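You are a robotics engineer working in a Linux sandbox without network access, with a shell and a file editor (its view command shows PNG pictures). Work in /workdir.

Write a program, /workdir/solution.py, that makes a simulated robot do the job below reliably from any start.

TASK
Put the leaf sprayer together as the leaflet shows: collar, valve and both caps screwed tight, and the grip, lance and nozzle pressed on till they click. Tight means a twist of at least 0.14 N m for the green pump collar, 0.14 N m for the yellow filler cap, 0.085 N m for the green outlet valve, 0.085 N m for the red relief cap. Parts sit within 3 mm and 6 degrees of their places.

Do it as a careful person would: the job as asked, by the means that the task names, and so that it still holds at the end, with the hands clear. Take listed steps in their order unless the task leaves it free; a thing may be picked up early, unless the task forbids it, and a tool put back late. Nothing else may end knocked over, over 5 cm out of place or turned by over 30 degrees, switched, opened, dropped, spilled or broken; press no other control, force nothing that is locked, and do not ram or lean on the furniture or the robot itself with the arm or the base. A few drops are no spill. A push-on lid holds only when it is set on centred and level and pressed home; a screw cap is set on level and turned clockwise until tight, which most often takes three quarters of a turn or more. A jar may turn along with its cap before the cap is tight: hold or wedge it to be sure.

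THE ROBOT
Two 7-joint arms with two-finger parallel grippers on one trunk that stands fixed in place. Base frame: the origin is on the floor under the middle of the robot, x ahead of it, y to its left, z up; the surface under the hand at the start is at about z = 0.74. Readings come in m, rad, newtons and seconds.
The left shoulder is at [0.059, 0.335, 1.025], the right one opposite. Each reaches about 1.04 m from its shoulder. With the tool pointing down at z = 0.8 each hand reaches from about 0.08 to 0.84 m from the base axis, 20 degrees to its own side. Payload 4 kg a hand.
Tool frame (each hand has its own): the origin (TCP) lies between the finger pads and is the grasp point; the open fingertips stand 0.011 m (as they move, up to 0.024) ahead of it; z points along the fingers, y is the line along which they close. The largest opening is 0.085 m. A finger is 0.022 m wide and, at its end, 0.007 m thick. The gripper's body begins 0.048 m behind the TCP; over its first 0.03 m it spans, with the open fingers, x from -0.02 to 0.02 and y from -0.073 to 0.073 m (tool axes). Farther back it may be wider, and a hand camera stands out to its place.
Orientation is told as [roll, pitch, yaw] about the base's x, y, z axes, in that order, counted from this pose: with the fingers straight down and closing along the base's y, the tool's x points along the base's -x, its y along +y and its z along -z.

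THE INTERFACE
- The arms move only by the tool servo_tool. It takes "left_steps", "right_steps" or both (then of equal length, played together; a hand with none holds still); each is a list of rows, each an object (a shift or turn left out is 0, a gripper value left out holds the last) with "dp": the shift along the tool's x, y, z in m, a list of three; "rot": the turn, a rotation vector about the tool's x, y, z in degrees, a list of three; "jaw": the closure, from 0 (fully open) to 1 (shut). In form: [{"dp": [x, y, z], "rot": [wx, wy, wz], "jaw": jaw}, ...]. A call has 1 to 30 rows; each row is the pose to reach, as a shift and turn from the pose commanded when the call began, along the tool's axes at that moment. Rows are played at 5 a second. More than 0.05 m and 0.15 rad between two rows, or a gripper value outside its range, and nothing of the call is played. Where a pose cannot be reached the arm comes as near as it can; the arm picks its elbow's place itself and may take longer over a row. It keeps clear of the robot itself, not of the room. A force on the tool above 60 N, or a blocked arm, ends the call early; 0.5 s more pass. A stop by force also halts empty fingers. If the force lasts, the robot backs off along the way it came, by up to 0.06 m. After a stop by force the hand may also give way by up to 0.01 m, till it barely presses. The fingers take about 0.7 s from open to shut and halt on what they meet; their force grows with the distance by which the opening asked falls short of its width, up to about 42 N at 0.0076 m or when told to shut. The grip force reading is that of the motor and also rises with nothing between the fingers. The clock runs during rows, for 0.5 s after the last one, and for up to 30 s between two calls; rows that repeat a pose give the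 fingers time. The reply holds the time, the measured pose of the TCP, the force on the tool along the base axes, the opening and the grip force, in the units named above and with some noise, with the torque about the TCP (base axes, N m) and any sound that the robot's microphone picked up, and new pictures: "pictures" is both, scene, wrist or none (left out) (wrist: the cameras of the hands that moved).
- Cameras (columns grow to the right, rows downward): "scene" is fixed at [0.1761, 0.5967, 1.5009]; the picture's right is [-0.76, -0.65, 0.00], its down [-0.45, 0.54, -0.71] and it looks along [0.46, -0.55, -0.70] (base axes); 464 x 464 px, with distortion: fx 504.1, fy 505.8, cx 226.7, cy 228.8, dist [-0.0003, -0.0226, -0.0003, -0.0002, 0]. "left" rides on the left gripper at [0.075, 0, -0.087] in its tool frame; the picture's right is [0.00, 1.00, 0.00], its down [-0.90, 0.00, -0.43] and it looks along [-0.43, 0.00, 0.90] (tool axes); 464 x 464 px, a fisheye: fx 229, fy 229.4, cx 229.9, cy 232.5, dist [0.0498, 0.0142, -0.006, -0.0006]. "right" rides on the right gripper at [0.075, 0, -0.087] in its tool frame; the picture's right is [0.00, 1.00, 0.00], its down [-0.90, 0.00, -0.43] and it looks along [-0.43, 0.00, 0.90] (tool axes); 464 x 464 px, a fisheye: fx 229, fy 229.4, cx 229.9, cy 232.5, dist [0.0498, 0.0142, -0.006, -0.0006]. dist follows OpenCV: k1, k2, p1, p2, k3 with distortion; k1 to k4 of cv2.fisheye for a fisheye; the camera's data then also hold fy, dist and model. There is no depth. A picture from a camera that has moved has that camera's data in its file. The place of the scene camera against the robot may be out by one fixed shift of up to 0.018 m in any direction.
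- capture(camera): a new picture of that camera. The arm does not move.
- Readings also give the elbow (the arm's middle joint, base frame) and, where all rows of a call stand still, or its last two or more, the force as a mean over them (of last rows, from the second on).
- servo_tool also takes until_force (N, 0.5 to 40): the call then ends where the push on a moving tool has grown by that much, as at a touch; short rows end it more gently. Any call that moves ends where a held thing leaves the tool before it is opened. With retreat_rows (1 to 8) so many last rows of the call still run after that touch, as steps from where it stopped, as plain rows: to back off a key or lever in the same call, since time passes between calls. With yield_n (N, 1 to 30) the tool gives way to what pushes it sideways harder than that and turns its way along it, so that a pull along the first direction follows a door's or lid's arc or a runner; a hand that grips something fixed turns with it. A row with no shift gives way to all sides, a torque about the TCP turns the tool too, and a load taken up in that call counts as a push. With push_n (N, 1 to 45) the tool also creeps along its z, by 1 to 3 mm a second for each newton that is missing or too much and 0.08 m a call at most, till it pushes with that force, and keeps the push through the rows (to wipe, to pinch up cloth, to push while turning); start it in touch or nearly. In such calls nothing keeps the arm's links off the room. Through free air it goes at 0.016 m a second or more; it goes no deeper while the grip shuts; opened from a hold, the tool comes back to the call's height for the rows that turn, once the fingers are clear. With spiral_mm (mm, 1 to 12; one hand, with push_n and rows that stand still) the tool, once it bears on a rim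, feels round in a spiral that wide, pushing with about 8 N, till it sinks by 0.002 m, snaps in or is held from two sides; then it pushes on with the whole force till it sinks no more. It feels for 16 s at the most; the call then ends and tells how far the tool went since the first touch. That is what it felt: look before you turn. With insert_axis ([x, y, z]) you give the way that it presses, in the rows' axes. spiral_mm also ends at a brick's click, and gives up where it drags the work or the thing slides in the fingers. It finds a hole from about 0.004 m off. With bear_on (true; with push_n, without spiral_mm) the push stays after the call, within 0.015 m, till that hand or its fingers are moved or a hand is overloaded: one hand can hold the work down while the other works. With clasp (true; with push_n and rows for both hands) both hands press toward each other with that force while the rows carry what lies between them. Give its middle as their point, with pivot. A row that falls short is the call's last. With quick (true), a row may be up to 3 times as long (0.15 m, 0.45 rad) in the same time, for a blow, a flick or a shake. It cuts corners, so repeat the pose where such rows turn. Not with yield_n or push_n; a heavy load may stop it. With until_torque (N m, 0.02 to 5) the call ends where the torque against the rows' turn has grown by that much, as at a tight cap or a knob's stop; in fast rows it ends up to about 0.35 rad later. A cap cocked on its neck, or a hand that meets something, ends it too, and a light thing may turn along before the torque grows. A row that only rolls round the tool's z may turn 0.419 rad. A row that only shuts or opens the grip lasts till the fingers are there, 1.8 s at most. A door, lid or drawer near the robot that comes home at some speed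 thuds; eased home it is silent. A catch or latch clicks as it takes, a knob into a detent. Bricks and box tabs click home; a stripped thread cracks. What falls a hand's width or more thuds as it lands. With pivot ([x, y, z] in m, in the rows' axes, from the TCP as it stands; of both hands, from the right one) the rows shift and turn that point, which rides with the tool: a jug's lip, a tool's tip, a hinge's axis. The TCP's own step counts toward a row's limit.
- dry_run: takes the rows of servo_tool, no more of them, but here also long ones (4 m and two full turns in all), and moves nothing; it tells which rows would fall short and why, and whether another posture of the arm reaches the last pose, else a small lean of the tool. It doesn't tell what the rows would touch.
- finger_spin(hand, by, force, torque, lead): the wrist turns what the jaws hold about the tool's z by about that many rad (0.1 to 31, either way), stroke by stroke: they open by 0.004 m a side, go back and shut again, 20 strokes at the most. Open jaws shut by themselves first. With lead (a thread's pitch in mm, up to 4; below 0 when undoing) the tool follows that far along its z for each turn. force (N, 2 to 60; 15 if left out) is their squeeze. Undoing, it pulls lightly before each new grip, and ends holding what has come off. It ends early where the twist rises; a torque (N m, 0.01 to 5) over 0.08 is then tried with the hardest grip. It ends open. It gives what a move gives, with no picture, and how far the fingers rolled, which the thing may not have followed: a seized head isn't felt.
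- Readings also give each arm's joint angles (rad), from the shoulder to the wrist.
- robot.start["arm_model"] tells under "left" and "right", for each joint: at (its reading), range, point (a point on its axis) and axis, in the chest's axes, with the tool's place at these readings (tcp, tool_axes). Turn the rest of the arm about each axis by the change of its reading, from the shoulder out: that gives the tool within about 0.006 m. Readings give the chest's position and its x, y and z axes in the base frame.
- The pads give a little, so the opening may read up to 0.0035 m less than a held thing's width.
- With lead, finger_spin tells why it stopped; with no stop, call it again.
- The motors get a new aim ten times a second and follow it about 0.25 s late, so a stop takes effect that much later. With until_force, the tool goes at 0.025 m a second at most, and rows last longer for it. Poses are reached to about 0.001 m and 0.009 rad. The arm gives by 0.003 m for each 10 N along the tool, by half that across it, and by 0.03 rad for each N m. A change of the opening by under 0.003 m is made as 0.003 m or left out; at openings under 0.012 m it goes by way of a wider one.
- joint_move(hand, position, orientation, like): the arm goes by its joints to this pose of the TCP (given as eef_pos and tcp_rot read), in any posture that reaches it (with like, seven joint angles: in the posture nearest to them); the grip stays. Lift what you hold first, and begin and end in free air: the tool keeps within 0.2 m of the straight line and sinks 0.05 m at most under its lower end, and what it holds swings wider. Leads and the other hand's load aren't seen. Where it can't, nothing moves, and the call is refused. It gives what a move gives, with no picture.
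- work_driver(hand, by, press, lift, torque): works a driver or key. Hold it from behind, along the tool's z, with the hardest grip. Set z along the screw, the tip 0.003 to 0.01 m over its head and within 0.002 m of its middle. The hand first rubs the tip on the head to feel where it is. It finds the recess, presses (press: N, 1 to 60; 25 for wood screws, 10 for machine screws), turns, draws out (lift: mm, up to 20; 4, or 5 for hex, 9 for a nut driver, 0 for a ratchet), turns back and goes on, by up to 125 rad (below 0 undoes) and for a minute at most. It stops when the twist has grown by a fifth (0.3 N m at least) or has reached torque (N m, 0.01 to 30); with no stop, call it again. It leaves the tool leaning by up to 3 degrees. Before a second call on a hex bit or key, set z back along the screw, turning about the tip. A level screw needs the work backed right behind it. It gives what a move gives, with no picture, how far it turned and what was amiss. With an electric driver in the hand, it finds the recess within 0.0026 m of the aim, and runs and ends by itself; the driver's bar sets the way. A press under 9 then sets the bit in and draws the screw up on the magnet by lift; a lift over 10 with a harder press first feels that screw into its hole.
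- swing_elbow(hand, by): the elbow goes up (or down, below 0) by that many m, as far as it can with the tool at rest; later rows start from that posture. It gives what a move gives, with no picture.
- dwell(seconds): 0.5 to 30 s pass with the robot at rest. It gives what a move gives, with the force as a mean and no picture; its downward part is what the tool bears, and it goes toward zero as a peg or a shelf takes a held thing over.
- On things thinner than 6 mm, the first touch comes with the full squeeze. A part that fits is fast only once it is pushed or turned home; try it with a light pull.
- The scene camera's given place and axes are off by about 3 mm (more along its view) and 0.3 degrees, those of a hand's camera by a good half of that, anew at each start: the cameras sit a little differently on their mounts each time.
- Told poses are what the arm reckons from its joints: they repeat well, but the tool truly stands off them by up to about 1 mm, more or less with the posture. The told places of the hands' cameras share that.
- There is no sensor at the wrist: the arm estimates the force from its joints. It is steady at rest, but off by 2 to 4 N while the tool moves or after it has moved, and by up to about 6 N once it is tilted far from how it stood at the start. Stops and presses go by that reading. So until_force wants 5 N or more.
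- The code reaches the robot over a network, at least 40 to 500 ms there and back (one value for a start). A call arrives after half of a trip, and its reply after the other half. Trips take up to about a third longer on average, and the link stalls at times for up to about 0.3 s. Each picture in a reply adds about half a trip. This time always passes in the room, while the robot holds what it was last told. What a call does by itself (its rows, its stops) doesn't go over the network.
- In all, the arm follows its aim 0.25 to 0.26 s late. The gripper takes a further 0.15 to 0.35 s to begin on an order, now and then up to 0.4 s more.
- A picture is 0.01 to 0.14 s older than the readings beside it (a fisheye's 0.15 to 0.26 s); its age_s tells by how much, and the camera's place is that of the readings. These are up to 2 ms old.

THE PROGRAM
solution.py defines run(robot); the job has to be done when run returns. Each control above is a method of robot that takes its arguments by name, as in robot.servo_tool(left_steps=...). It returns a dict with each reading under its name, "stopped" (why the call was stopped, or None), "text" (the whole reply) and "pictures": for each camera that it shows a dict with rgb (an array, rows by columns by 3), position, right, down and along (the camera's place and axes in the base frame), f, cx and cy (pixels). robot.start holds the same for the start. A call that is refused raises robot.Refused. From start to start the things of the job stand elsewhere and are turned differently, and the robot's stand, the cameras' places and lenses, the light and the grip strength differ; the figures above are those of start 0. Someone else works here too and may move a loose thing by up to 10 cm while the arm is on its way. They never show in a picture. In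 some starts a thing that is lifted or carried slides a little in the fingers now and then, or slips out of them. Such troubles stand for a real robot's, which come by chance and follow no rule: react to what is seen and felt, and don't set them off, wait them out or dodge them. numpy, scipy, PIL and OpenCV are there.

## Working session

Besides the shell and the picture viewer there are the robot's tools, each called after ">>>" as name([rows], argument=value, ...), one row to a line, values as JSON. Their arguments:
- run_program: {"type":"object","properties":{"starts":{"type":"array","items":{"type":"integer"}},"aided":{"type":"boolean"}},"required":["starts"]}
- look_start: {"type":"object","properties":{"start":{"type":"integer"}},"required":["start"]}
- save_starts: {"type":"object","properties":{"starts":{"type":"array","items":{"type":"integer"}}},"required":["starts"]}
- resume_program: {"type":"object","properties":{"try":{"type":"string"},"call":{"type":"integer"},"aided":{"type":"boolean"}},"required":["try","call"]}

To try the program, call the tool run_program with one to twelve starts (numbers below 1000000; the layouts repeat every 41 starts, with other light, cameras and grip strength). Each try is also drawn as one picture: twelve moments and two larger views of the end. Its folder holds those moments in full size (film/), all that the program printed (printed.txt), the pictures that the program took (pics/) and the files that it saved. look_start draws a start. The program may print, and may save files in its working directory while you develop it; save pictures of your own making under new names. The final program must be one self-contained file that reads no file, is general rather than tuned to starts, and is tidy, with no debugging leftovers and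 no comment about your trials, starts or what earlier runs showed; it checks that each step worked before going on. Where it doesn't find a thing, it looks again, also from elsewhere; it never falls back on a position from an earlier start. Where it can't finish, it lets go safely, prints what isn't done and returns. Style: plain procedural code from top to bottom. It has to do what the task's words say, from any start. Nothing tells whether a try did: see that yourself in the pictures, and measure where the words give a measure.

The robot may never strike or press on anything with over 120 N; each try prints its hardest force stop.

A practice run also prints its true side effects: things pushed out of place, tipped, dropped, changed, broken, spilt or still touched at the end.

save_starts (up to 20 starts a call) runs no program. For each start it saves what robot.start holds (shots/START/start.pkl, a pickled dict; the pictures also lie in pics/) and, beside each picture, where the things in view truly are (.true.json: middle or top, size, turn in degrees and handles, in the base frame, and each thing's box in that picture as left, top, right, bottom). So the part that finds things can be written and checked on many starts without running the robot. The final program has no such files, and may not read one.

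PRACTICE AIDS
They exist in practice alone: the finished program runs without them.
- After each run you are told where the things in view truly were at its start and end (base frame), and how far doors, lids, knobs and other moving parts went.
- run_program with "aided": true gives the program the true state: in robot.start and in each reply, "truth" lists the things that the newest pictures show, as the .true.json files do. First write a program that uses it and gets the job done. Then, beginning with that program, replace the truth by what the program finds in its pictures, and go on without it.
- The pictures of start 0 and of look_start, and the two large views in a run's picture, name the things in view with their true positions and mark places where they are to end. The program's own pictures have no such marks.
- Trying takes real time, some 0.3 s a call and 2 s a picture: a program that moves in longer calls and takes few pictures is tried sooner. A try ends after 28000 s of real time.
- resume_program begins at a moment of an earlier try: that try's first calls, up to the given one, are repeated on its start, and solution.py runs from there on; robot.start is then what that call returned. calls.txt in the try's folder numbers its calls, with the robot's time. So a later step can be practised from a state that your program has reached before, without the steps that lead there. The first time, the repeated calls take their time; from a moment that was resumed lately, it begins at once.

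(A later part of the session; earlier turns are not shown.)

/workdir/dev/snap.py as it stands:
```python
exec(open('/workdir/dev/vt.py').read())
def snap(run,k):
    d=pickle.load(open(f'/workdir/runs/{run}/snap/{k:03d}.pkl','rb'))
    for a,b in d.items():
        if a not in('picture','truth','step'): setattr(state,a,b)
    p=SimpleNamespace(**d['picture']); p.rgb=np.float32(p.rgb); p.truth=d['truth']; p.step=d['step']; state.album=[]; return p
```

```bash
cd /workdir; for r in 51 47; do sed -n '/MOUNT nozzle/,$p' runs/025_start$r/log.txt | grep -v "picture\|track_tank" | sed -n '/> insert/,/FINAL seal/p' | cut -c1-190; grep "FINAL \(nozzle\|filter\|lance\)" runs/025_start$r/log.txt; done; grep -h "FINAL nozzle" runs/0{19,2}*/log.txt | sed 's/.*tilt \([0-9]*\).*/\1/' | sort -n | uniq -c; grep "FINAL nozzle.*tilt [2-9]" runs/0{19,2}*/log.txt
```

```text
 888.5 > insert right nozzle
 896.8  #478 servo r 29  p [ 47. -55. 306.] sl 49 yaw -129.8 F [ 1.  -2.1  1.2] Tz -0.10 w 23.2 q [ 0.8 -0.1  1.4 -0.3]  
 899.7  #479 servo r 11  p [ 40.3 -16.1 275.3] sl 56 yaw -179.5 F [ 1.  -1.6  1. ] Tz -0.04 w 23.2 q [ 0.8 -0.   1.3 -1.2]  
 899.7  look_in_hand sup 0.52 moved [ 0.  -0.1  0. ] [-0.  0.  0.] err [0.3 0.7 0.1] tilt 0/0 yaw 165/-104 | before err [0.2 0.7 0.1] tilt 0/0 yaw 165/-104
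 903.9  #481 servo r 16 {'until_force': 7} p [ 40.  -15.8 248.4] sl 56 yaw -179.4 F [0.2 0.9 3.6] Tz -0.19 w 23.2 q [ 0.8 -0.   1.3 -1.2]  STOP stopped in row 15 (right hand): the force on t
 903.9  lower z 233.0 cpu 0.0
 905.1 #482 servo r 1  p [ 40.2 -16.3 247.9] sl 56 yaw -179.4 F [0.2 0.8 3. ] Tz -0.22 w 31.2 q [ 0.8 -0.   1.3 -1.2]  
 906.5 #483 servo r 4  p [ 49.5 -52.1 273.7] sl 56 yaw -179.5 F [1.6 1.1 0.2] Tz -0.21 w 31.2 q [ 0.8 -0.   1.4 -1.2]  
 906.5 plan_move right slant 4 lean 4 w 24+16 cpu 0.2
 906.5 > take nozzle
 911.7  #484 servo r 20  p [ 31.8  -1.3 316.6] sl 4 yaw -90.2 F [-0.6 -3.2  1.6] Tz 0.05 w 40.3 q [ 0.8  0.1  1.7 -0.4]  
 911.7  look_at_spout True sup 0.62 err [ 0.5 -0.5 -0.7] tilt 0/9 yaw 164/-104 exact yaw 164.4 cpu 0.3
 915.0  #486 servo r 11 {'until_force': 7} p [ 32.7   0.6 271.4] sl 4 yaw -90.6 F [ 1.4 -2.6  1.3] Tz 0.12 w 40.3 q [ 0.8  0.1  1.6 -0.4]  
 916.2  #487 servo r 1  p [ 32.7   0.3 271.6] sl 4 yaw -90.6 F [ 1.5 -3.   1.2] Tz 0.09 w 23.6 q [ 0.8  0.1  1.6 -0.4]  
 917.2 #488 servo r 2  p [ 32.7   0.3 271.6] sl 4 yaw -90.1 F [ 1.4 -3.   1. ] Tz 0.11 w 23.6 q [ 0.8  0.1  1.6 -0.4]  
 917.2 > press right
 919.2  #489 servo r 7  p [ 32.5   0.  267.1] sl 4 yaw -90.1 F [ 2.5 -2.6 10.6] Tz -0.13 w 23.6 q [ 0.8  0.1  1.5 -0.4]  
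 921.3  #490 servo r 7  p [ 32.6   0.1 265.8] sl 4 yaw -90.0 F [ 1.8 -2.9 24. ] Tz -0.02 w 23.6 q [ 0.8  0.1  1.5 -0.4]  
 922.9  #491 servo r 5  p [ 33.   -0.1 261.1] sl 4 yaw -90.0 F [ 3.5 -1.8 28.9] Tz 0.13 w 23.6 q [ 0.8  0.1  1.5 -0.4] HEARD snap 
 924.6  #492 servo r 5  p [ 33.1   0.  261.4] sl 4 yaw -90.0 F [ 0.8 -2.1  4.1] Tz 0.14 w 23.6 q [ 0.8  0.1  1.5 -0.4]  
 924.6 press True cpu 0.0
 926.1 #493 servo r 1  p [ 33.3   0.2 260.5] sl 4 yaw -90.0 F [ 0.5 -2.1  2.2] Tz -0.02 w 31.5 q [ 0.8  0.1  1.5 -0.4]  
 927.6 #494 servo r 4  p [ 29.8  -1.  305.7] sl 4 yaw -90.0 F [ 0.8 -1.8  0.6] Tz 0.04 w 31.5 q [ 0.8  0.1  1.7 -0.4]  
 927.6 > park left
 928.6  #495 servo l 2  p [-285.5  557.1  252. ] sl 0 yaw -179.9 F [ 0.1 -2.5 -0.4] Tz 0.00 w 24.3 q [ 0.4 -0.   1.3  2.1]  
 928.6 > park right
 932.9  #496 servo r 17  p [   6.9 -524.4  251.2] sl 0 yaw -89.8 F [ 0.8 -0.8  0. ] Tz 0.02 w 31.5 q [0.4 0.2 1.3 0.6]  
 937.5 #497 servo l 19  p [-49.5  28.2 310.8] sl 24 yaw 87.7 F [-0.3 -1.1 -2.4] Tz 0.08 w 24.3 q [ 0.5 -0.5  1.   2.3]  
 937.5 > park left
 942.2  #499 servo l 19  p [-285.   557.3  251.6] sl 0 yaw 179.7 F [ 1.6 -2.2  0.1] Tz 0.06 w 24.3 q [ 0.4 -0.1  1.3  2.1]  
 946.8 #500 servo r 19  p [-47.7 -29.2 312.2] sl 24 yaw 147.5 F [ 2.4 -2.4  0.9] Tz 0.12 w 31.5 q [ 0.3  0.5  0.9 -2.4]  
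 949.7 #502 servo r 10  p [-11.7  12.7 319.9] sl 0 yaw -150.2 F [ 1.5 -2.   1.9] Tz -0.03 w 31.5 q [ 0.8  0.2  1.8 -1.5]  
 949.7 FINAL seal TRUE seat [  0.3   0.4 115.4] tilt 0 relyaw -110
 949.7 FINAL lance TRUE seat [  0.7  -0.1 146.9] tilt 0 relyaw -30
 949.7 FINAL filter TRUE seat [  0.7  -0.1 224.9] tilt 4 relyaw -86
 949.7 FINAL nozzle TRUE seat [ -7.6  -0.3 224.4] tilt 7 relyaw 2
1057.3 > insert right nozzle
1064.3  #460 servo r 25  p [ 40.3 -15.1 272. ] sl 68 yaw -8.0 F [-3.4 -0.5  0.7] Tz -0.58 w 23.2 q [ 0.8 -0.1  1.2  2.2]  
1064.3  look_in_hand sup 0.62 moved [-0.8 -0.3  0.2] [ 0.1  0.1 -0.1] err [-0.   1.2 -1.3] tilt 0/0 yaw 157/-111 | before err [ 0.4  1.3 -0.4] tilt 0/0 yaw 157/-111
1069.4  #462 servo r 16 {'until_force': 7} p [ 40.5 -14.5 242.9] sl 68 yaw -7.1 F [-4.1  0.6  0.2] Tz -0.79 w 23.2 q [ 0.8 -0.1  1.2  2.2]  STOP stopped in row 16 (right hand): the force on 
1069.4  lower z 230.0 cpu 0.0
1071.3 #463 servo r 1  p [ 40.6 -15.2 243.4] sl 68 yaw -6.7 F [-3.6  1.2  0.7] Tz -0.63 w 31.2 q [ 0.8 -0.1  1.2  2.2]  
1073.1 #464 servo r 4  p [ 50.9 -55.8 260.6] sl 68 yaw -6.6 F [-3.5  2.1  1.3] Tz -0.71 w 31.2 q [ 0.8 -0.1  1.3  2.2]  
1073.1 plan_move right slant 0 lean 0 w 24+16 cpu 0.3
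1073.1 > take nozzle
1078.4  #465 servo r 18  p [ 36.1   0.4 292.1] sl 0 yaw 68.3 F [ 0.1  0.5 -1.6] Tz 0.01 w 40.0 q [0.9 0.1 1.7 2.4]  
1078.4  look_at_spout True sup 0.64 err [-0.2 -0.5 -3.5] tilt 0/9 yaw 160/-111 exact yaw 159.9 cpu 0.3
1082.7  #467 servo r 12 {'until_force': 7} p [ 33.7  -0.1 246.1] sl 0 yaw 69.5 F [0.3 0.3 0.5] Tz 0.06 w 40.0 q [0.8 0.1 1.6 2.4]  
1084.5  #468 servo r 1  p [ 33.8  -0.3 246.5] sl 0 yaw 69.5 F [0.3 0.2 0.6] Tz 0.06 w 23.6 q [0.8 0.1 1.6 2.4]  
1086.0 #469 servo r 2  p [ 33.8  -0.3 246.4] sl 0 yaw 68.2 F [0.3 0.1 0.6] Tz 0.12 w 23.6 q [0.8 0.1 1.6 2.4]  
1086.0 > press right
1088.2  #470 servo r 6  p [ 33.6  -0.3 242. ] sl 0 yaw 68.2 F [ 0.8 -0.1  9.9] Tz 0.14 w 23.6 q [0.8 0.1 1.6 2.4]  
1090.3  #471 servo r 6  p [ 33.7  -0.2 240.6] sl 0 yaw 68.2 F [ 0.4  0.2 21.5] Tz 0.12 w 23.6 q [0.8 0.1 1.6 2.4]  
1092.4  #472 servo r 5  p [ 34.1  -0.6 236.4] sl 1 yaw 68.2 F [ 2.1  1.6 27.2] Tz 0.12 w 23.6 q [0.8 0.1 1.5 2.4] HEARD snap 
1095.1  #473 servo r 5  p [ 33.9   0.3 236.3] sl 1 yaw 68.1 F [-1.1  0.7  0.9] Tz 0.13 w 23.6 q [0.8 0.1 1.5 2.4]  
1095.1 press True cpu 0.0
1097.5 #474 servo r 1  p [ 34.4  -0.6 236.2] sl 1 yaw 68.1 F [-1.6  0.8 -0.1] Tz 0.12 w 31.2 q [0.8 0.1 1.5 2.4]  
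1099.3 #475 servo r 4  p [ 34.2  -1.2 281.2] sl 1 yaw 68.1 F [-0.6  0.4 -0.3] Tz 0.11 w 31.2 q [0.8 0.1 1.7 2.4]  
1099.3 > park left
1100.7  #476 servo l 2  p [-340.1  527.6  251.6] sl 0 yaw -180.0 F [2.6 0.4 1.9] Tz 0.12 w 22.8 q [ 0.4 -0.1  1.3  2. ]  
1100.7 > park right
1106.1  #477 servo r 20  p [  74.6 -513.   251.4] sl 0 yaw -0.0 F [-0.3 -0.7  0.6] Tz 0.18 w 31.2 q [0.5 0.4 1.3 2.2]  
1111.0 #478 servo l 19  p [-51.8  22.7 310.8] sl 24 yaw 87.7 F [0.6 0.4 0.3] Tz 0.00 w 22.8 q [ 0.5 -0.6  1.   2.3]  
1117.5 #480 servo l 23  p [-42.8   0.9 313.5] sl 15 yaw -115.4 F [0.9 0.4 0.6] Tz 0.04 w 22.8 q [ 0.6  0.   1.2 -0.2]  
1120.7 #481 servo l 11  p [-43.2  -7.4 315.1] sl 12 yaw -50.4 F [1.5 1.7 0.1] Tz 0.05 w 22.8 q [ 0.6  0.3  1.4 -1.2]  
1124.8 #483 servo l 11  p [-90.2   8.8 295.6] sl 36 yaw 16.2 F [1.4 1.  1.5] Tz -0.11 w 22.8 q [ 0.3  0.5  0.5 -2.1]  
1124.8 FINAL seal TRUE seat [ -0.2  -1.  115.4] tilt 0 relyaw 16
1124.8 FINAL lance TRUE seat [  0.1  -0.4 146.9] tilt 0 relyaw -9
1124.8 FINAL filter TRUE seat [ -0.9  -0.8 224.9] tilt 0 relyaw -43
1124.8 FINAL nozzle TRUE seat [ -8.5  -0.8 225.4] tilt 5 relyaw 1
     25 0
     27 1
      4 2
      1 4
      1 5
      1 7
runs/019_start22/log.txt: 965.1 FINAL nozzle TRUE seat [ -7.7   0.5 225.4] tilt 2 relyaw -1
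runs/020_start3/log.txt: 958.9 FINAL nozzle TRUE seat [ -6.7   0.8 225.4] tilt 4 relyaw -1
runs/020_start34/log.txt: 977.4 FINAL nozzle TRUE seat [ -6.9  -0.9 225.4] tilt 2 relyaw -2
runs/023_start46/log.txt:1069.4 FINAL nozzle TRUE seat [ -6.5  -0.5 224.4] tilt 2 relyaw -1
runs/025_start47/log.txt:1124.8 FINAL nozzle TRUE seat [ -8.5  -0.8 225.4] tilt 5 relyaw 1
runs/025_start51/log.txt: 949.7 FINAL nozzle TRUE seat [ -7.6  -0.3 224.4] tilt 7 relyaw 2
runs/025_start54/log.txt:1052.9 FINAL nozzle TRUE seat [ -6.6  -0.  224.4] tilt 2 relyaw 0
```

```bash
cd /workdir; grep -h "look_at_spout" runs/02[35]*/log.txt | cut -c1-150; python dev/pics.py "025_start67:look_at_spout" "025_start51:look_at_spout" "025_start47:look_at_spout" "025_start44:look_at_spout"
```

```text
1122.0  look_at_spout True sup 0.59 err [-2.5  1.9  1.5] tilt 0/2 yaw 160/-110 exact yaw 159.9 cpu 0.4
 887.4  look_at_spout True sup 0.71 err [-1.   0.2 -0.1] tilt 0/1 yaw 163/-106 exact yaw 163.3 cpu 0.4
1079.2  look_at_spout True sup 0.74 err [ 0.  -0.3 -1.6] tilt 0/1 yaw 163/-108 exact yaw 163.4 cpu 0.4
 937.0  look_at_spout True sup 0.82 err [ 0.3 -0.8 -1.5] tilt 0/0 yaw 167/-104 exact yaw 166.7 cpu 0.4
1024.5  look_at_spout True sup 0.69 err [ 0.   0.6 -2.6] tilt 0/4 yaw 160/-110 exact yaw 160.4 cpu 0.3
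1390.3  look_at_spout True sup 0.80 err [-0.4 -0.1 -0.9] tilt 0/1 yaw 162/-110 exact yaw 161.9 cpu 0.3
1002.2  look_at_spout True sup 0.75 err [-0.4  1.8 -1. ] tilt 0/3 yaw 154/-117 exact yaw 154.3 cpu 0.4
 971.1  look_at_spout True sup 0.78 err [-0.2  0.  -0.4] tilt 0/0 yaw 160/-111 exact yaw 159.8 cpu 0.4
1087.0  look_at_spout True sup 0.72 err [ 0.3 -0.3 -0.2] tilt 0/0 yaw 160/-110 exact yaw 160.0 cpu 0.4
1034.3  look_at_spout True sup 0.71 err [-0.7 -0.6 -0.9] tilt 0/1 yaw 167/-104 exact yaw 167.2 cpu 0.3
 965.3  look_at_spout True sup 0.69 err [ 0.1  0.4 -1.5] tilt 0/1 yaw 157/-108 exact yaw 157.0 cpu 0.3
1038.2  look_at_spout True sup 0.67 err [-0.4  0.5  1. ] tilt 0/2 yaw 158/-113 exact yaw 157.9 cpu 0.3
 903.3  look_at_spout True sup 0.64 err [-1.5  1.3  0.9] tilt 0/0 yaw 156/-114 exact yaw 155.8 cpu 0.3
1078.4  look_at_spout True sup 0.64 err [-0.2 -0.5 -3.5] tilt 0/9 yaw 160/-111 exact yaw 159.9 cpu 0.3
 964.7  look_at_spout True sup 0.70 err [0.1 0.9 0.1] tilt 0/2 yaw 158/-111 exact yaw 157.9 cpu 0.3
 911.7  look_at_spout True sup 0.62 err [ 0.5 -0.5 -0.7] tilt 0/9 yaw 164/-104 exact yaw 164.4 cpu 0.3
1056.0  look_at_spout True sup 0.79 err [-1.1 -0.2 -0.8] tilt 0/0 yaw 160/-110 exact yaw 159.8 cpu 0.3
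 979.1  look_at_spout True sup 0.66 err [ 0.4 -1.  -2.8] tilt 0/2 yaw 176/-105 exact yaw 175.6 cpu 0.3
1015.0  look_at_spout True sup 0.79 err [-0.4  1.  -2.6] tilt 0/3 yaw 166/-105 exact yaw 166.3 cpu 0.3
 951.7  look_at_spout True sup 0.75 err [0.2 1.6 0.3] tilt 0/1 yaw 157/-112 exact yaw 157.0 cpu 0.3
1154.5  look_at_spout True sup 0.61 err [-0.1  0.1 -1. ] tilt 0/3 yaw 167/-111 exact yaw 167.4 cpu 0.3
025_start67 147 1154.5  look_at_spout True sup 0.61 err [-0.1  0.1 -1. ] tilt 0/3 yaw 167/-111 exact yaw 167.4 cpu 0.3
025_start51 143 911.7  look_at_spout True sup 0.62 err [ 0.5 -0.5 -0.7] tilt 0/9 yaw 164/-104 exact yaw 164.4 cpu 0.3
025_start47 135 1078.4  look_at_spout True sup 0.64 err [-0.2 -0.5 -3.5] tilt 0/9 yaw 160/-111 exact yaw 159.9 cpu 0.3
025_start44 141 965.3  look_at_spout True sup 0.69 err [ 0.1  0.4 -1.5] tilt 0/1 yaw 157/-108 exact yaw 157.0 cpu 0.3
```

View /tmp/m.png

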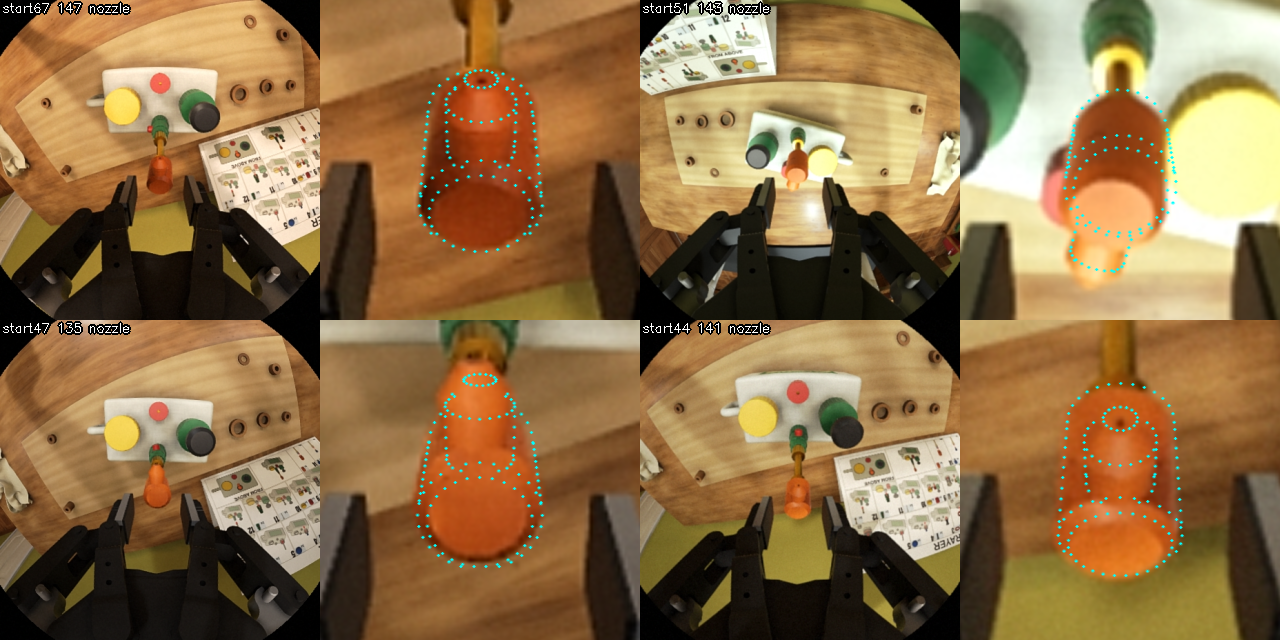

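```bash
cd /workdir; for b in 019 020 021 022 023 025; do echo -n "$b yaw: "; grep -h "FINAL nozzle TRUE" runs/$b*/log.txt | sed 's/.*relyaw //' | tr '\n' ' '; echo; done; cat dev/exp.py | head -40; ls runs/024_start38; head -c 1500 runs/024_start38/printed.txt; ls /tmp/src_0*
```

```text
019 yaw: 1 -1 -1 1 1 -1 2 -5 1 1 
020 yaw: 2 0 -3 0 0 -1 2 -2 -1 0 -1 
021 yaw: 0 4 1 1 -1 0 0 1 
022 yaw: 0 2 0 1 0 5 0 8 2 0 
023 yaw: 0 1 -1 -1 -1 -1 -2 0 0 -1 
025 yaw: 4 -1 0 1 0 2 0 0 1 -9 
K=np.array([0.61,-0.0495,0.7486])
PORT=dict(pump=K+[0,.058,0],fill=K+[0,-.06,0],rel=K+[-.036,0,0],out=K+[.036,0,0])
def tell(h,*names):
    p,T=snap(h,'t')
    for n in names:
        t=T.get(n); print('   TRUE',n,t and (np.round((np.array(t['centre'])-K)*1000,1).tolist(),t['yaw'],t['tilt']))
    return T
def pick(h,c,top,w,dep,yaw,wg=0,safe=0.95):
    R=rpy(0,0,yaw); p=np.array([c[0],c[1],top-dep+tip(w)])
    q,Q=S[h]
    go(h,([q[0],q[1],max(safe,q[2])],Q),([p[0],p[1],safe],R),(p+[0,0,.03],R),w=min(.085,w+.016)); go(h,(p,R),step=0.015)
    print('grip',grip(h,wg)); return p,R
def above(h,port,z,R,safe):
    q,Q=S[h]; go(h,([q[0],q[1],safe],Q),([port[0],port[1],safe],R),([port[0],port[1],z],R))
def down(h,dz,f=6,**kw):
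    q,Q=S[h]; r=go(h,(q-[0,0,dz],Q),step=0.004,until_force=f,quiet=False,**kw); print('   z',round(meas(h)[0][2]-K[2],4)); return r
def up(h,dz,**kw):
    q,Q=S[h]; return go(h,(q+[0,0,dz],Q),**kw)
def show(h,r):
    note(r); S[h]=meas(h); print(h,'t',r['time'],((S[h][0]-K)*1000).round(1),r[h+'_tcp_rot'],'F',r[h+'_wrist_force'],'T',r[h+'_ft_torque'],'w',r[h+'_grip_width'],'j7',r[h+'_joint angles'][6],extra(r))
def push(h,n=10,sp=4,rows=10,**kw):
    if sp: kw['spiral_mm']=sp
    r=S['robot'].servo_tool(**{h+'_steps':[{'dp':[0,0,0]}]*rows},push_n=n,**kw); show(h,r); return r
calls.txt
film
film.png
pics
printed.txt
shots.pkl
solution.py
[657.30900197  -2.13443173 748.42444184]
the robot refused a move (it found no way there; nothing moved)
<frozen runpy>:88: UserWarning: Gimbal lock detected. Setting third angle to zero since it is not possible to uniquely determine all angles.
left [ 559.5  199.9 1280. ] None
the robot refused a move (it found no way there; nothing moved)
the robot refused a move (it found no way there; nothing moved)
right [ 560.  -199.8 1280.2] None
the robot refused a move (it found no way there; nothing moved)
/tmp/src_018:
a_const.py
b_geom.py
c_world.py
d_motion.py
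e_vision.py
f_find.py
g_look.py
h_plan.py
i_steps.py

/tmp/src_019:
a_const.py
b_geom.py
c_world.py
d_motion.py
e_vision.py
f_find.py
g_look.py
h_plan.py
i_steps.py

/tmp/src_020:
a_const.py
b_geom.py
c_world.py
d_motion.py
e_vision.py
f_find.py
g_look.py
h_plan.py
i_steps.py

/tmp/src_021:
a_const.py
b_geom.py
c_world.py
d_motion.py
e_vision.py
f_find.py
g_look.py
h_plan.py
i_steps.py

/tmp/src_022:
a_const.py
b_geom.py
c_world.py
d_motion.py
e_vision.py
f_find.py
g_look.py
h_plan.py
i_steps.py

/tmp/src_023:
a_const.py
b_geom.py
c_world.py
d_motion.py
e_vision.py
f_find.py
g_look.py
h_plan.py
i_steps.py

/tmp/src_025:
a_const.py
b_geom.py
c_world.py
d_motion.py
e_vision.py
f_find.py
g_look.py
h_plan.py
i_steps.py
```

```bash
cd /workdir; wc -l src/*.py dev/*.py; cat src/a_const.py
```

```text
   107 src/a_const.py
   222 src/b_geom.py
    93 src/c_world.py
   292 src/d_motion.py
   226 src/e_vision.py
   229 src/f_find.py
   176 src/g_look.py
   260 src/h_plan.py
   414 src/i_steps.py
    39 dev/cam.py
    32 dev/col.py
    38 dev/collect.py
    14 dev/drop.py
     5 dev/ds.py
    23 dev/e0.py
    21 dev/e1.py
    14 dev/e_all.py
    15 dev/e_close.py
    15 dev/e_round.py
    14 dev/e_survey.py
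     4 dev/ed.py
    27 dev/events.py
    23 dev/exp.py
    19 dev/fake.py
    15 dev/final.py
    13 dev/idx.py
    24 dev/lib0.py
    48 dev/lib1.py
   101 dev/log.py
    53 dev/mc.py
    20 dev/mc_push.py
     7 dev/mont.py
    29 dev/pics.py
    37 dev/ports.py
    31 dev/prof.py
    81 dev/sim.py
     6 dev/snap.py
     5 dev/step.py
    19 dev/t1.py
    18 dev/t10.py
    24 dev/t11.py
    21 dev/t12.py
     8 dev/t13.py
    14 dev/t14.py
     7 dev/t15.py
     9 dev/t16.py
    12 dev/t17.py
    14 dev/t2.py
    16 dev/t3.py
    12 dev/t4.py
    13 dev/t5.py
    17 dev/t6.py
    33 dev/t7.py
    14 dev/t8.py
     9 dev/t9.py
     6 dev/truth.py
     7 dev/up.py
    37 dev/vt.py
    33 dev/x1.py
    37 dev/x2.py
    16 dev/x3.py
  3188 total
"""Puts the leaf sprayer together as its leaflet shows.

Lengths are in mm and angles in degrees; only joint angles are in rad. A pose is a 4 x 4 matrix.
A part's own frame has its origin in the middle of its lower end and its z along its axis.
"""
import functools
import itertools
from types import SimpleNamespace

import cv2
import numpy as np
from scipy import ndimage
from scipy.spatial.transform import Rotation

X, Y, Z = np.eye(3)
DOWNWARD = np.diag([-1.0, 1.0, -1.0, 1.0])
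HANDS = ("left", "right")
NOTHING = np.zeros((0, 16))

SHOULDER = np.array([60.0, 330.0, 1025.0])
UPPER_ARM, FOREARM, WRIST_TO_TCP, REACH = 420.8, 314.3, 309.5, 718
JOINT_LIMITS = np.array([2.0, 2.1, 2.9, 2.45, 2.3, 1.95, 2.85])
JOINT_STIFFNESS = 1.16e6  # N mm per rad
FULL_OPENING = 85.2
CAMERA = np.array([75.0, 0.0, -87.0])

TABLE_TOP, BOARD_TOP, TANK_HEIGHT = 740.0, 748.6, 95.0
SHELF_FRONT, SHELF_BOTTOM = 555, 1450  # no nearer and no lower than this are the shelf and the lamp over the table
CRUISING_HEIGHTS = np.array([125, 160, 200, 240, 280, 302, 340])  # above the table
HOVER, PUSH = 16, 50  # how high above its neck a part is looked at; how far one is pushed out of a tight spot
THREAD_LEAD, FREE_TURN = 3, 700  # mm a turn; the degrees that a cap goes before it begins to bind
TANK_WEIGHT, TANK_HOLD = 3, 0.018  # N; the twist in N m that friction holds the tank against, for each N on it

# The stands that the board has for some of the parts, from its middle: x, y, radius, height.
STANDS = {"barrel": (60, 180, 21, 20), "plunger": (60, 260, 19, 10), "grip": (-60, 330, 14, 14),
          "poppet": (-100, 250, 15, 5), "dip tube": (100, -350, 13, 30), "lance": (70, 340, 13, 20),
          "filter": (-100, -280, 13, 10)}

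# The tank's necks: x, y, and their turned sections as for the parts.
PUMP, FILLER, RELIEF, OUTLET = (0, 58), (0, -60), (-36, 0), (36, 0)
NECKS = {PUMP: [(95, 115, 21.5), (115, 122, 16.75)], FILLER: [(95, 113, 25)],
         RELIEF: [(95, 112, 9.5)], OUTLET: [(95, 112, 9.5)]}
BORES = {PUMP: (120.9, 14.3), FILLER: (111.9, 20.4), RELIEF: (109.6, 6.1), OUTLET: (109.6, 6.1)}

# The parts in the leaflet's order.
#   sections: turned sections (from z, to z, radius[, radius at the upper end]); colours: one for each section
#   holes: rims (z, radius) in the end faces
#   width, bands: the opening at which the fingers hold it, and the stretches of its axis where they may
#   neck, mouth, rest: where it goes, the height at which it meets its partner, the height at which it comes to rest
#   drop: how far it may fall when it is let go; home: its height once it is screwed or pressed on
#   twist: the least twist in N m, for those that are screwed on
PARTS = {
    "seal": dict(sections=[(0, 8, 21.5)], colours=["coral"], holes=[(0, 17.5), (8, 17.5)],
                 width=8, bands=[(0, 8)], neck=PUMP, mouth=122, rest=115.2, drop=7.5),
    "barrel": dict(sections=[(0, 88, 13.75), (88, 96, 21)], colours=["black"] * 2, holes=[(96, 11.8)],
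                   width=42, bands=[(88, 96)], neck=PUMP, mouth=123, rest=35.4, drop=6),
    "ball": dict(sections=[(0, 18.8, 9.4)], colours=["blue"], holes=[],
                 width=19, bands=[(5.4, 13.4)], neck=PUMP, mouth=131.4, rest=39, drop=91),
    "plunger": dict(sections=[(0, 11, 10.5), (11, 107, 4), (107, 109, 4, 2.5)], colours=["coral", None, None], holes=[],
                    width=8, bands=[(75, 107)], neck=PUMP, mouth=131.4, rest=57.9, drop=7),
    "collar": dict(sections=[(0, 33, 26.7)], colours=["green"], holes=[(0, 22), (33, 4.7)],
                   width=54, bands=[(0, 33)], neck=PUMP, mouth=167, rest=110.9, drop=1, home=104.9, twist=0.14),
    "grip": dict(sections=[(0, 14, 9.5), (14, 24, 20), (24, 29, 20, 15)], colours=["black"] * 3, holes=[],
                 width=40, bands=[(14, 24)], neck=PUMP, mouth=167, rest=156, drop=0, home=154.9),
    "poppet": dict(sections=[(0, 18, 5.5), (18, 28, 9.5)], colours=["brass"] * 2, holes=[],
                   width=19, bands=[(18, 28)], neck=RELIEF, mouth=112, rest=93.4, drop=4),
    "strainer": dict(sections=[(0, 3, 18, 20), (3, 42, 20), (42, 52, 25)], colours=["white"] * 3, holes=[(52, 17.5)],
                     width=50, bands=[(42, 52)], neck=FILLER, mouth=113, rest=70.4, drop=5),
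    "red cap": dict(sections=[(0, 28, 14.75)], colours=["red"], holes=[(0, 10.25), (28, 2)],
                    width=30, bands=[(0, 28)], neck=RELIEF, mouth=122, rest=106.4, drop=1, home=100.4, twist=0.085),
    "yellow cap": dict(sections=[(0, 27, 29.5)], colours=["yellow"], holes=[(0, 25.25)],
                       width=59, bands=[(0, 27)], neck=FILLER, mouth=123, rest=107, drop=1, home=100.9, twist=0.14),
    "dip tube": dict(sections=[(0, 80, 4.5), (80, 96, 5.6), (96, 106, 9.5)], colours=["white"] * 3, holes=[(106, 2.5)],
                     width=19, bands=[(96, 106)], neck=OUTLET, mouth=112, rest=15.4, drop=4),
    "valve": dict(sections=[(0, 20, 15), (20, 24, 15, 12.6), (24, 45, 12.6), (45, 59, 10.6)], colours=["green"] * 4,
                  holes=[(0, 10.7), (59, 5.2)],
                  width=21, bands=[(45, 59)], neck=OUTLET, mouth=122, rest=105.9, drop=1, home=99.9, twist=0.085),
    "lance": dict(sections=[(0, 12, 4.75), (12, 29, 9), (29, 75, 4.5), (75, 89, 8)], colours=["brass"] * 4,
                  holes=[(89, 5)],
                  width=16, bands=[(75, 89)], neck=OUTLET, mouth=159, rest=147.9, drop=0, home=146.9),
    "filter": dict(sections=[(0, 11, 4.3), (11, 19, 7.9)], colours=[None, "blue"], holes=[(19, 2)],
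                   width=16, bands=[(11, 19)], neck=OUTLET, mouth=236, rest=224.9, drop=1),
    "nozzle": dict(sections=[(0, 32, 12), (32, 34, 12, 10)], colours=["orange"] * 2, holes=[(0, 8.5)],
                   width=24, bands=[(0, 32), (0, 17)], neck=OUTLET, mouth=244, rest=230.6, drop=0, home=225),
}

# The nozzle's spout points along its x: the height of the spout's axis, and its sections.
SPOUT_HEIGHT, SPOUT = 26, [(10, 21, 6.5), (21, 26, 6.5, 3)]

# The valve's button: how far it stands out from the axis, from z, to z.
BUTTON = 20, 32, 44

# Colours by hue, saturation and value against the tank's white: a shade has the colour where all terms are above 0.
COLOURS = {
    "red": lambda h, s, v: [(h + 14) / 5, (13 - h) / 4, (s - 0.33) / 0.1, (v - 0.1) / 0.1],
    "coral": lambda h, s, v: [(h - 4) / 4, (21 - h) / 4, (s + 0.3 * v - 0.74) / 0.1, (v - 0.12) / 0.1],
    "orange": lambda h, s, v: [(h - 11) / 4, (31 - h) / 4, (s + 0.45 * v - h / 100 - 0.73) / 0.1, (v - 0.15) / 0.1],
    "brass": lambda h, s, v: [(h + 35 * s - 56) / 4, (h - 15 - 15 * np.minimum(v, 1)) / 4, (72 - h) / 5,
                              (s - 0.13) / 0.1, (v - 0.1) / 0.1],
    "yellow": lambda h, s, v: [(h + 20 * s - 48) / 4, (58 - h) / 5, (s + 0.3 * v - 0.73) / 0.1, (v - 0.15) / 0.1],
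    "green": lambda h, s, v: [(h - 65) / 15, (170 - h) / 15, (s - 0.15) / 0.1, (v - 0.04) / 0.05],
    "blue": lambda h, s, v: [(h - 200) / 10, (262 - h) / 10, (s - 0.18) / 0.1, (v - 0.12) / 0.1],
    "black": lambda h, s, v: [(np.maximum(0.55 - 0.58 * s, 0.22) - v) / 0.1],
    "white": lambda h, s, v: [(0.52 - s - 0.33 * np.minimum(v, 1)) / 0.1, (v - 0.33) / 0.1],
}

state = SimpleNamespace()
```

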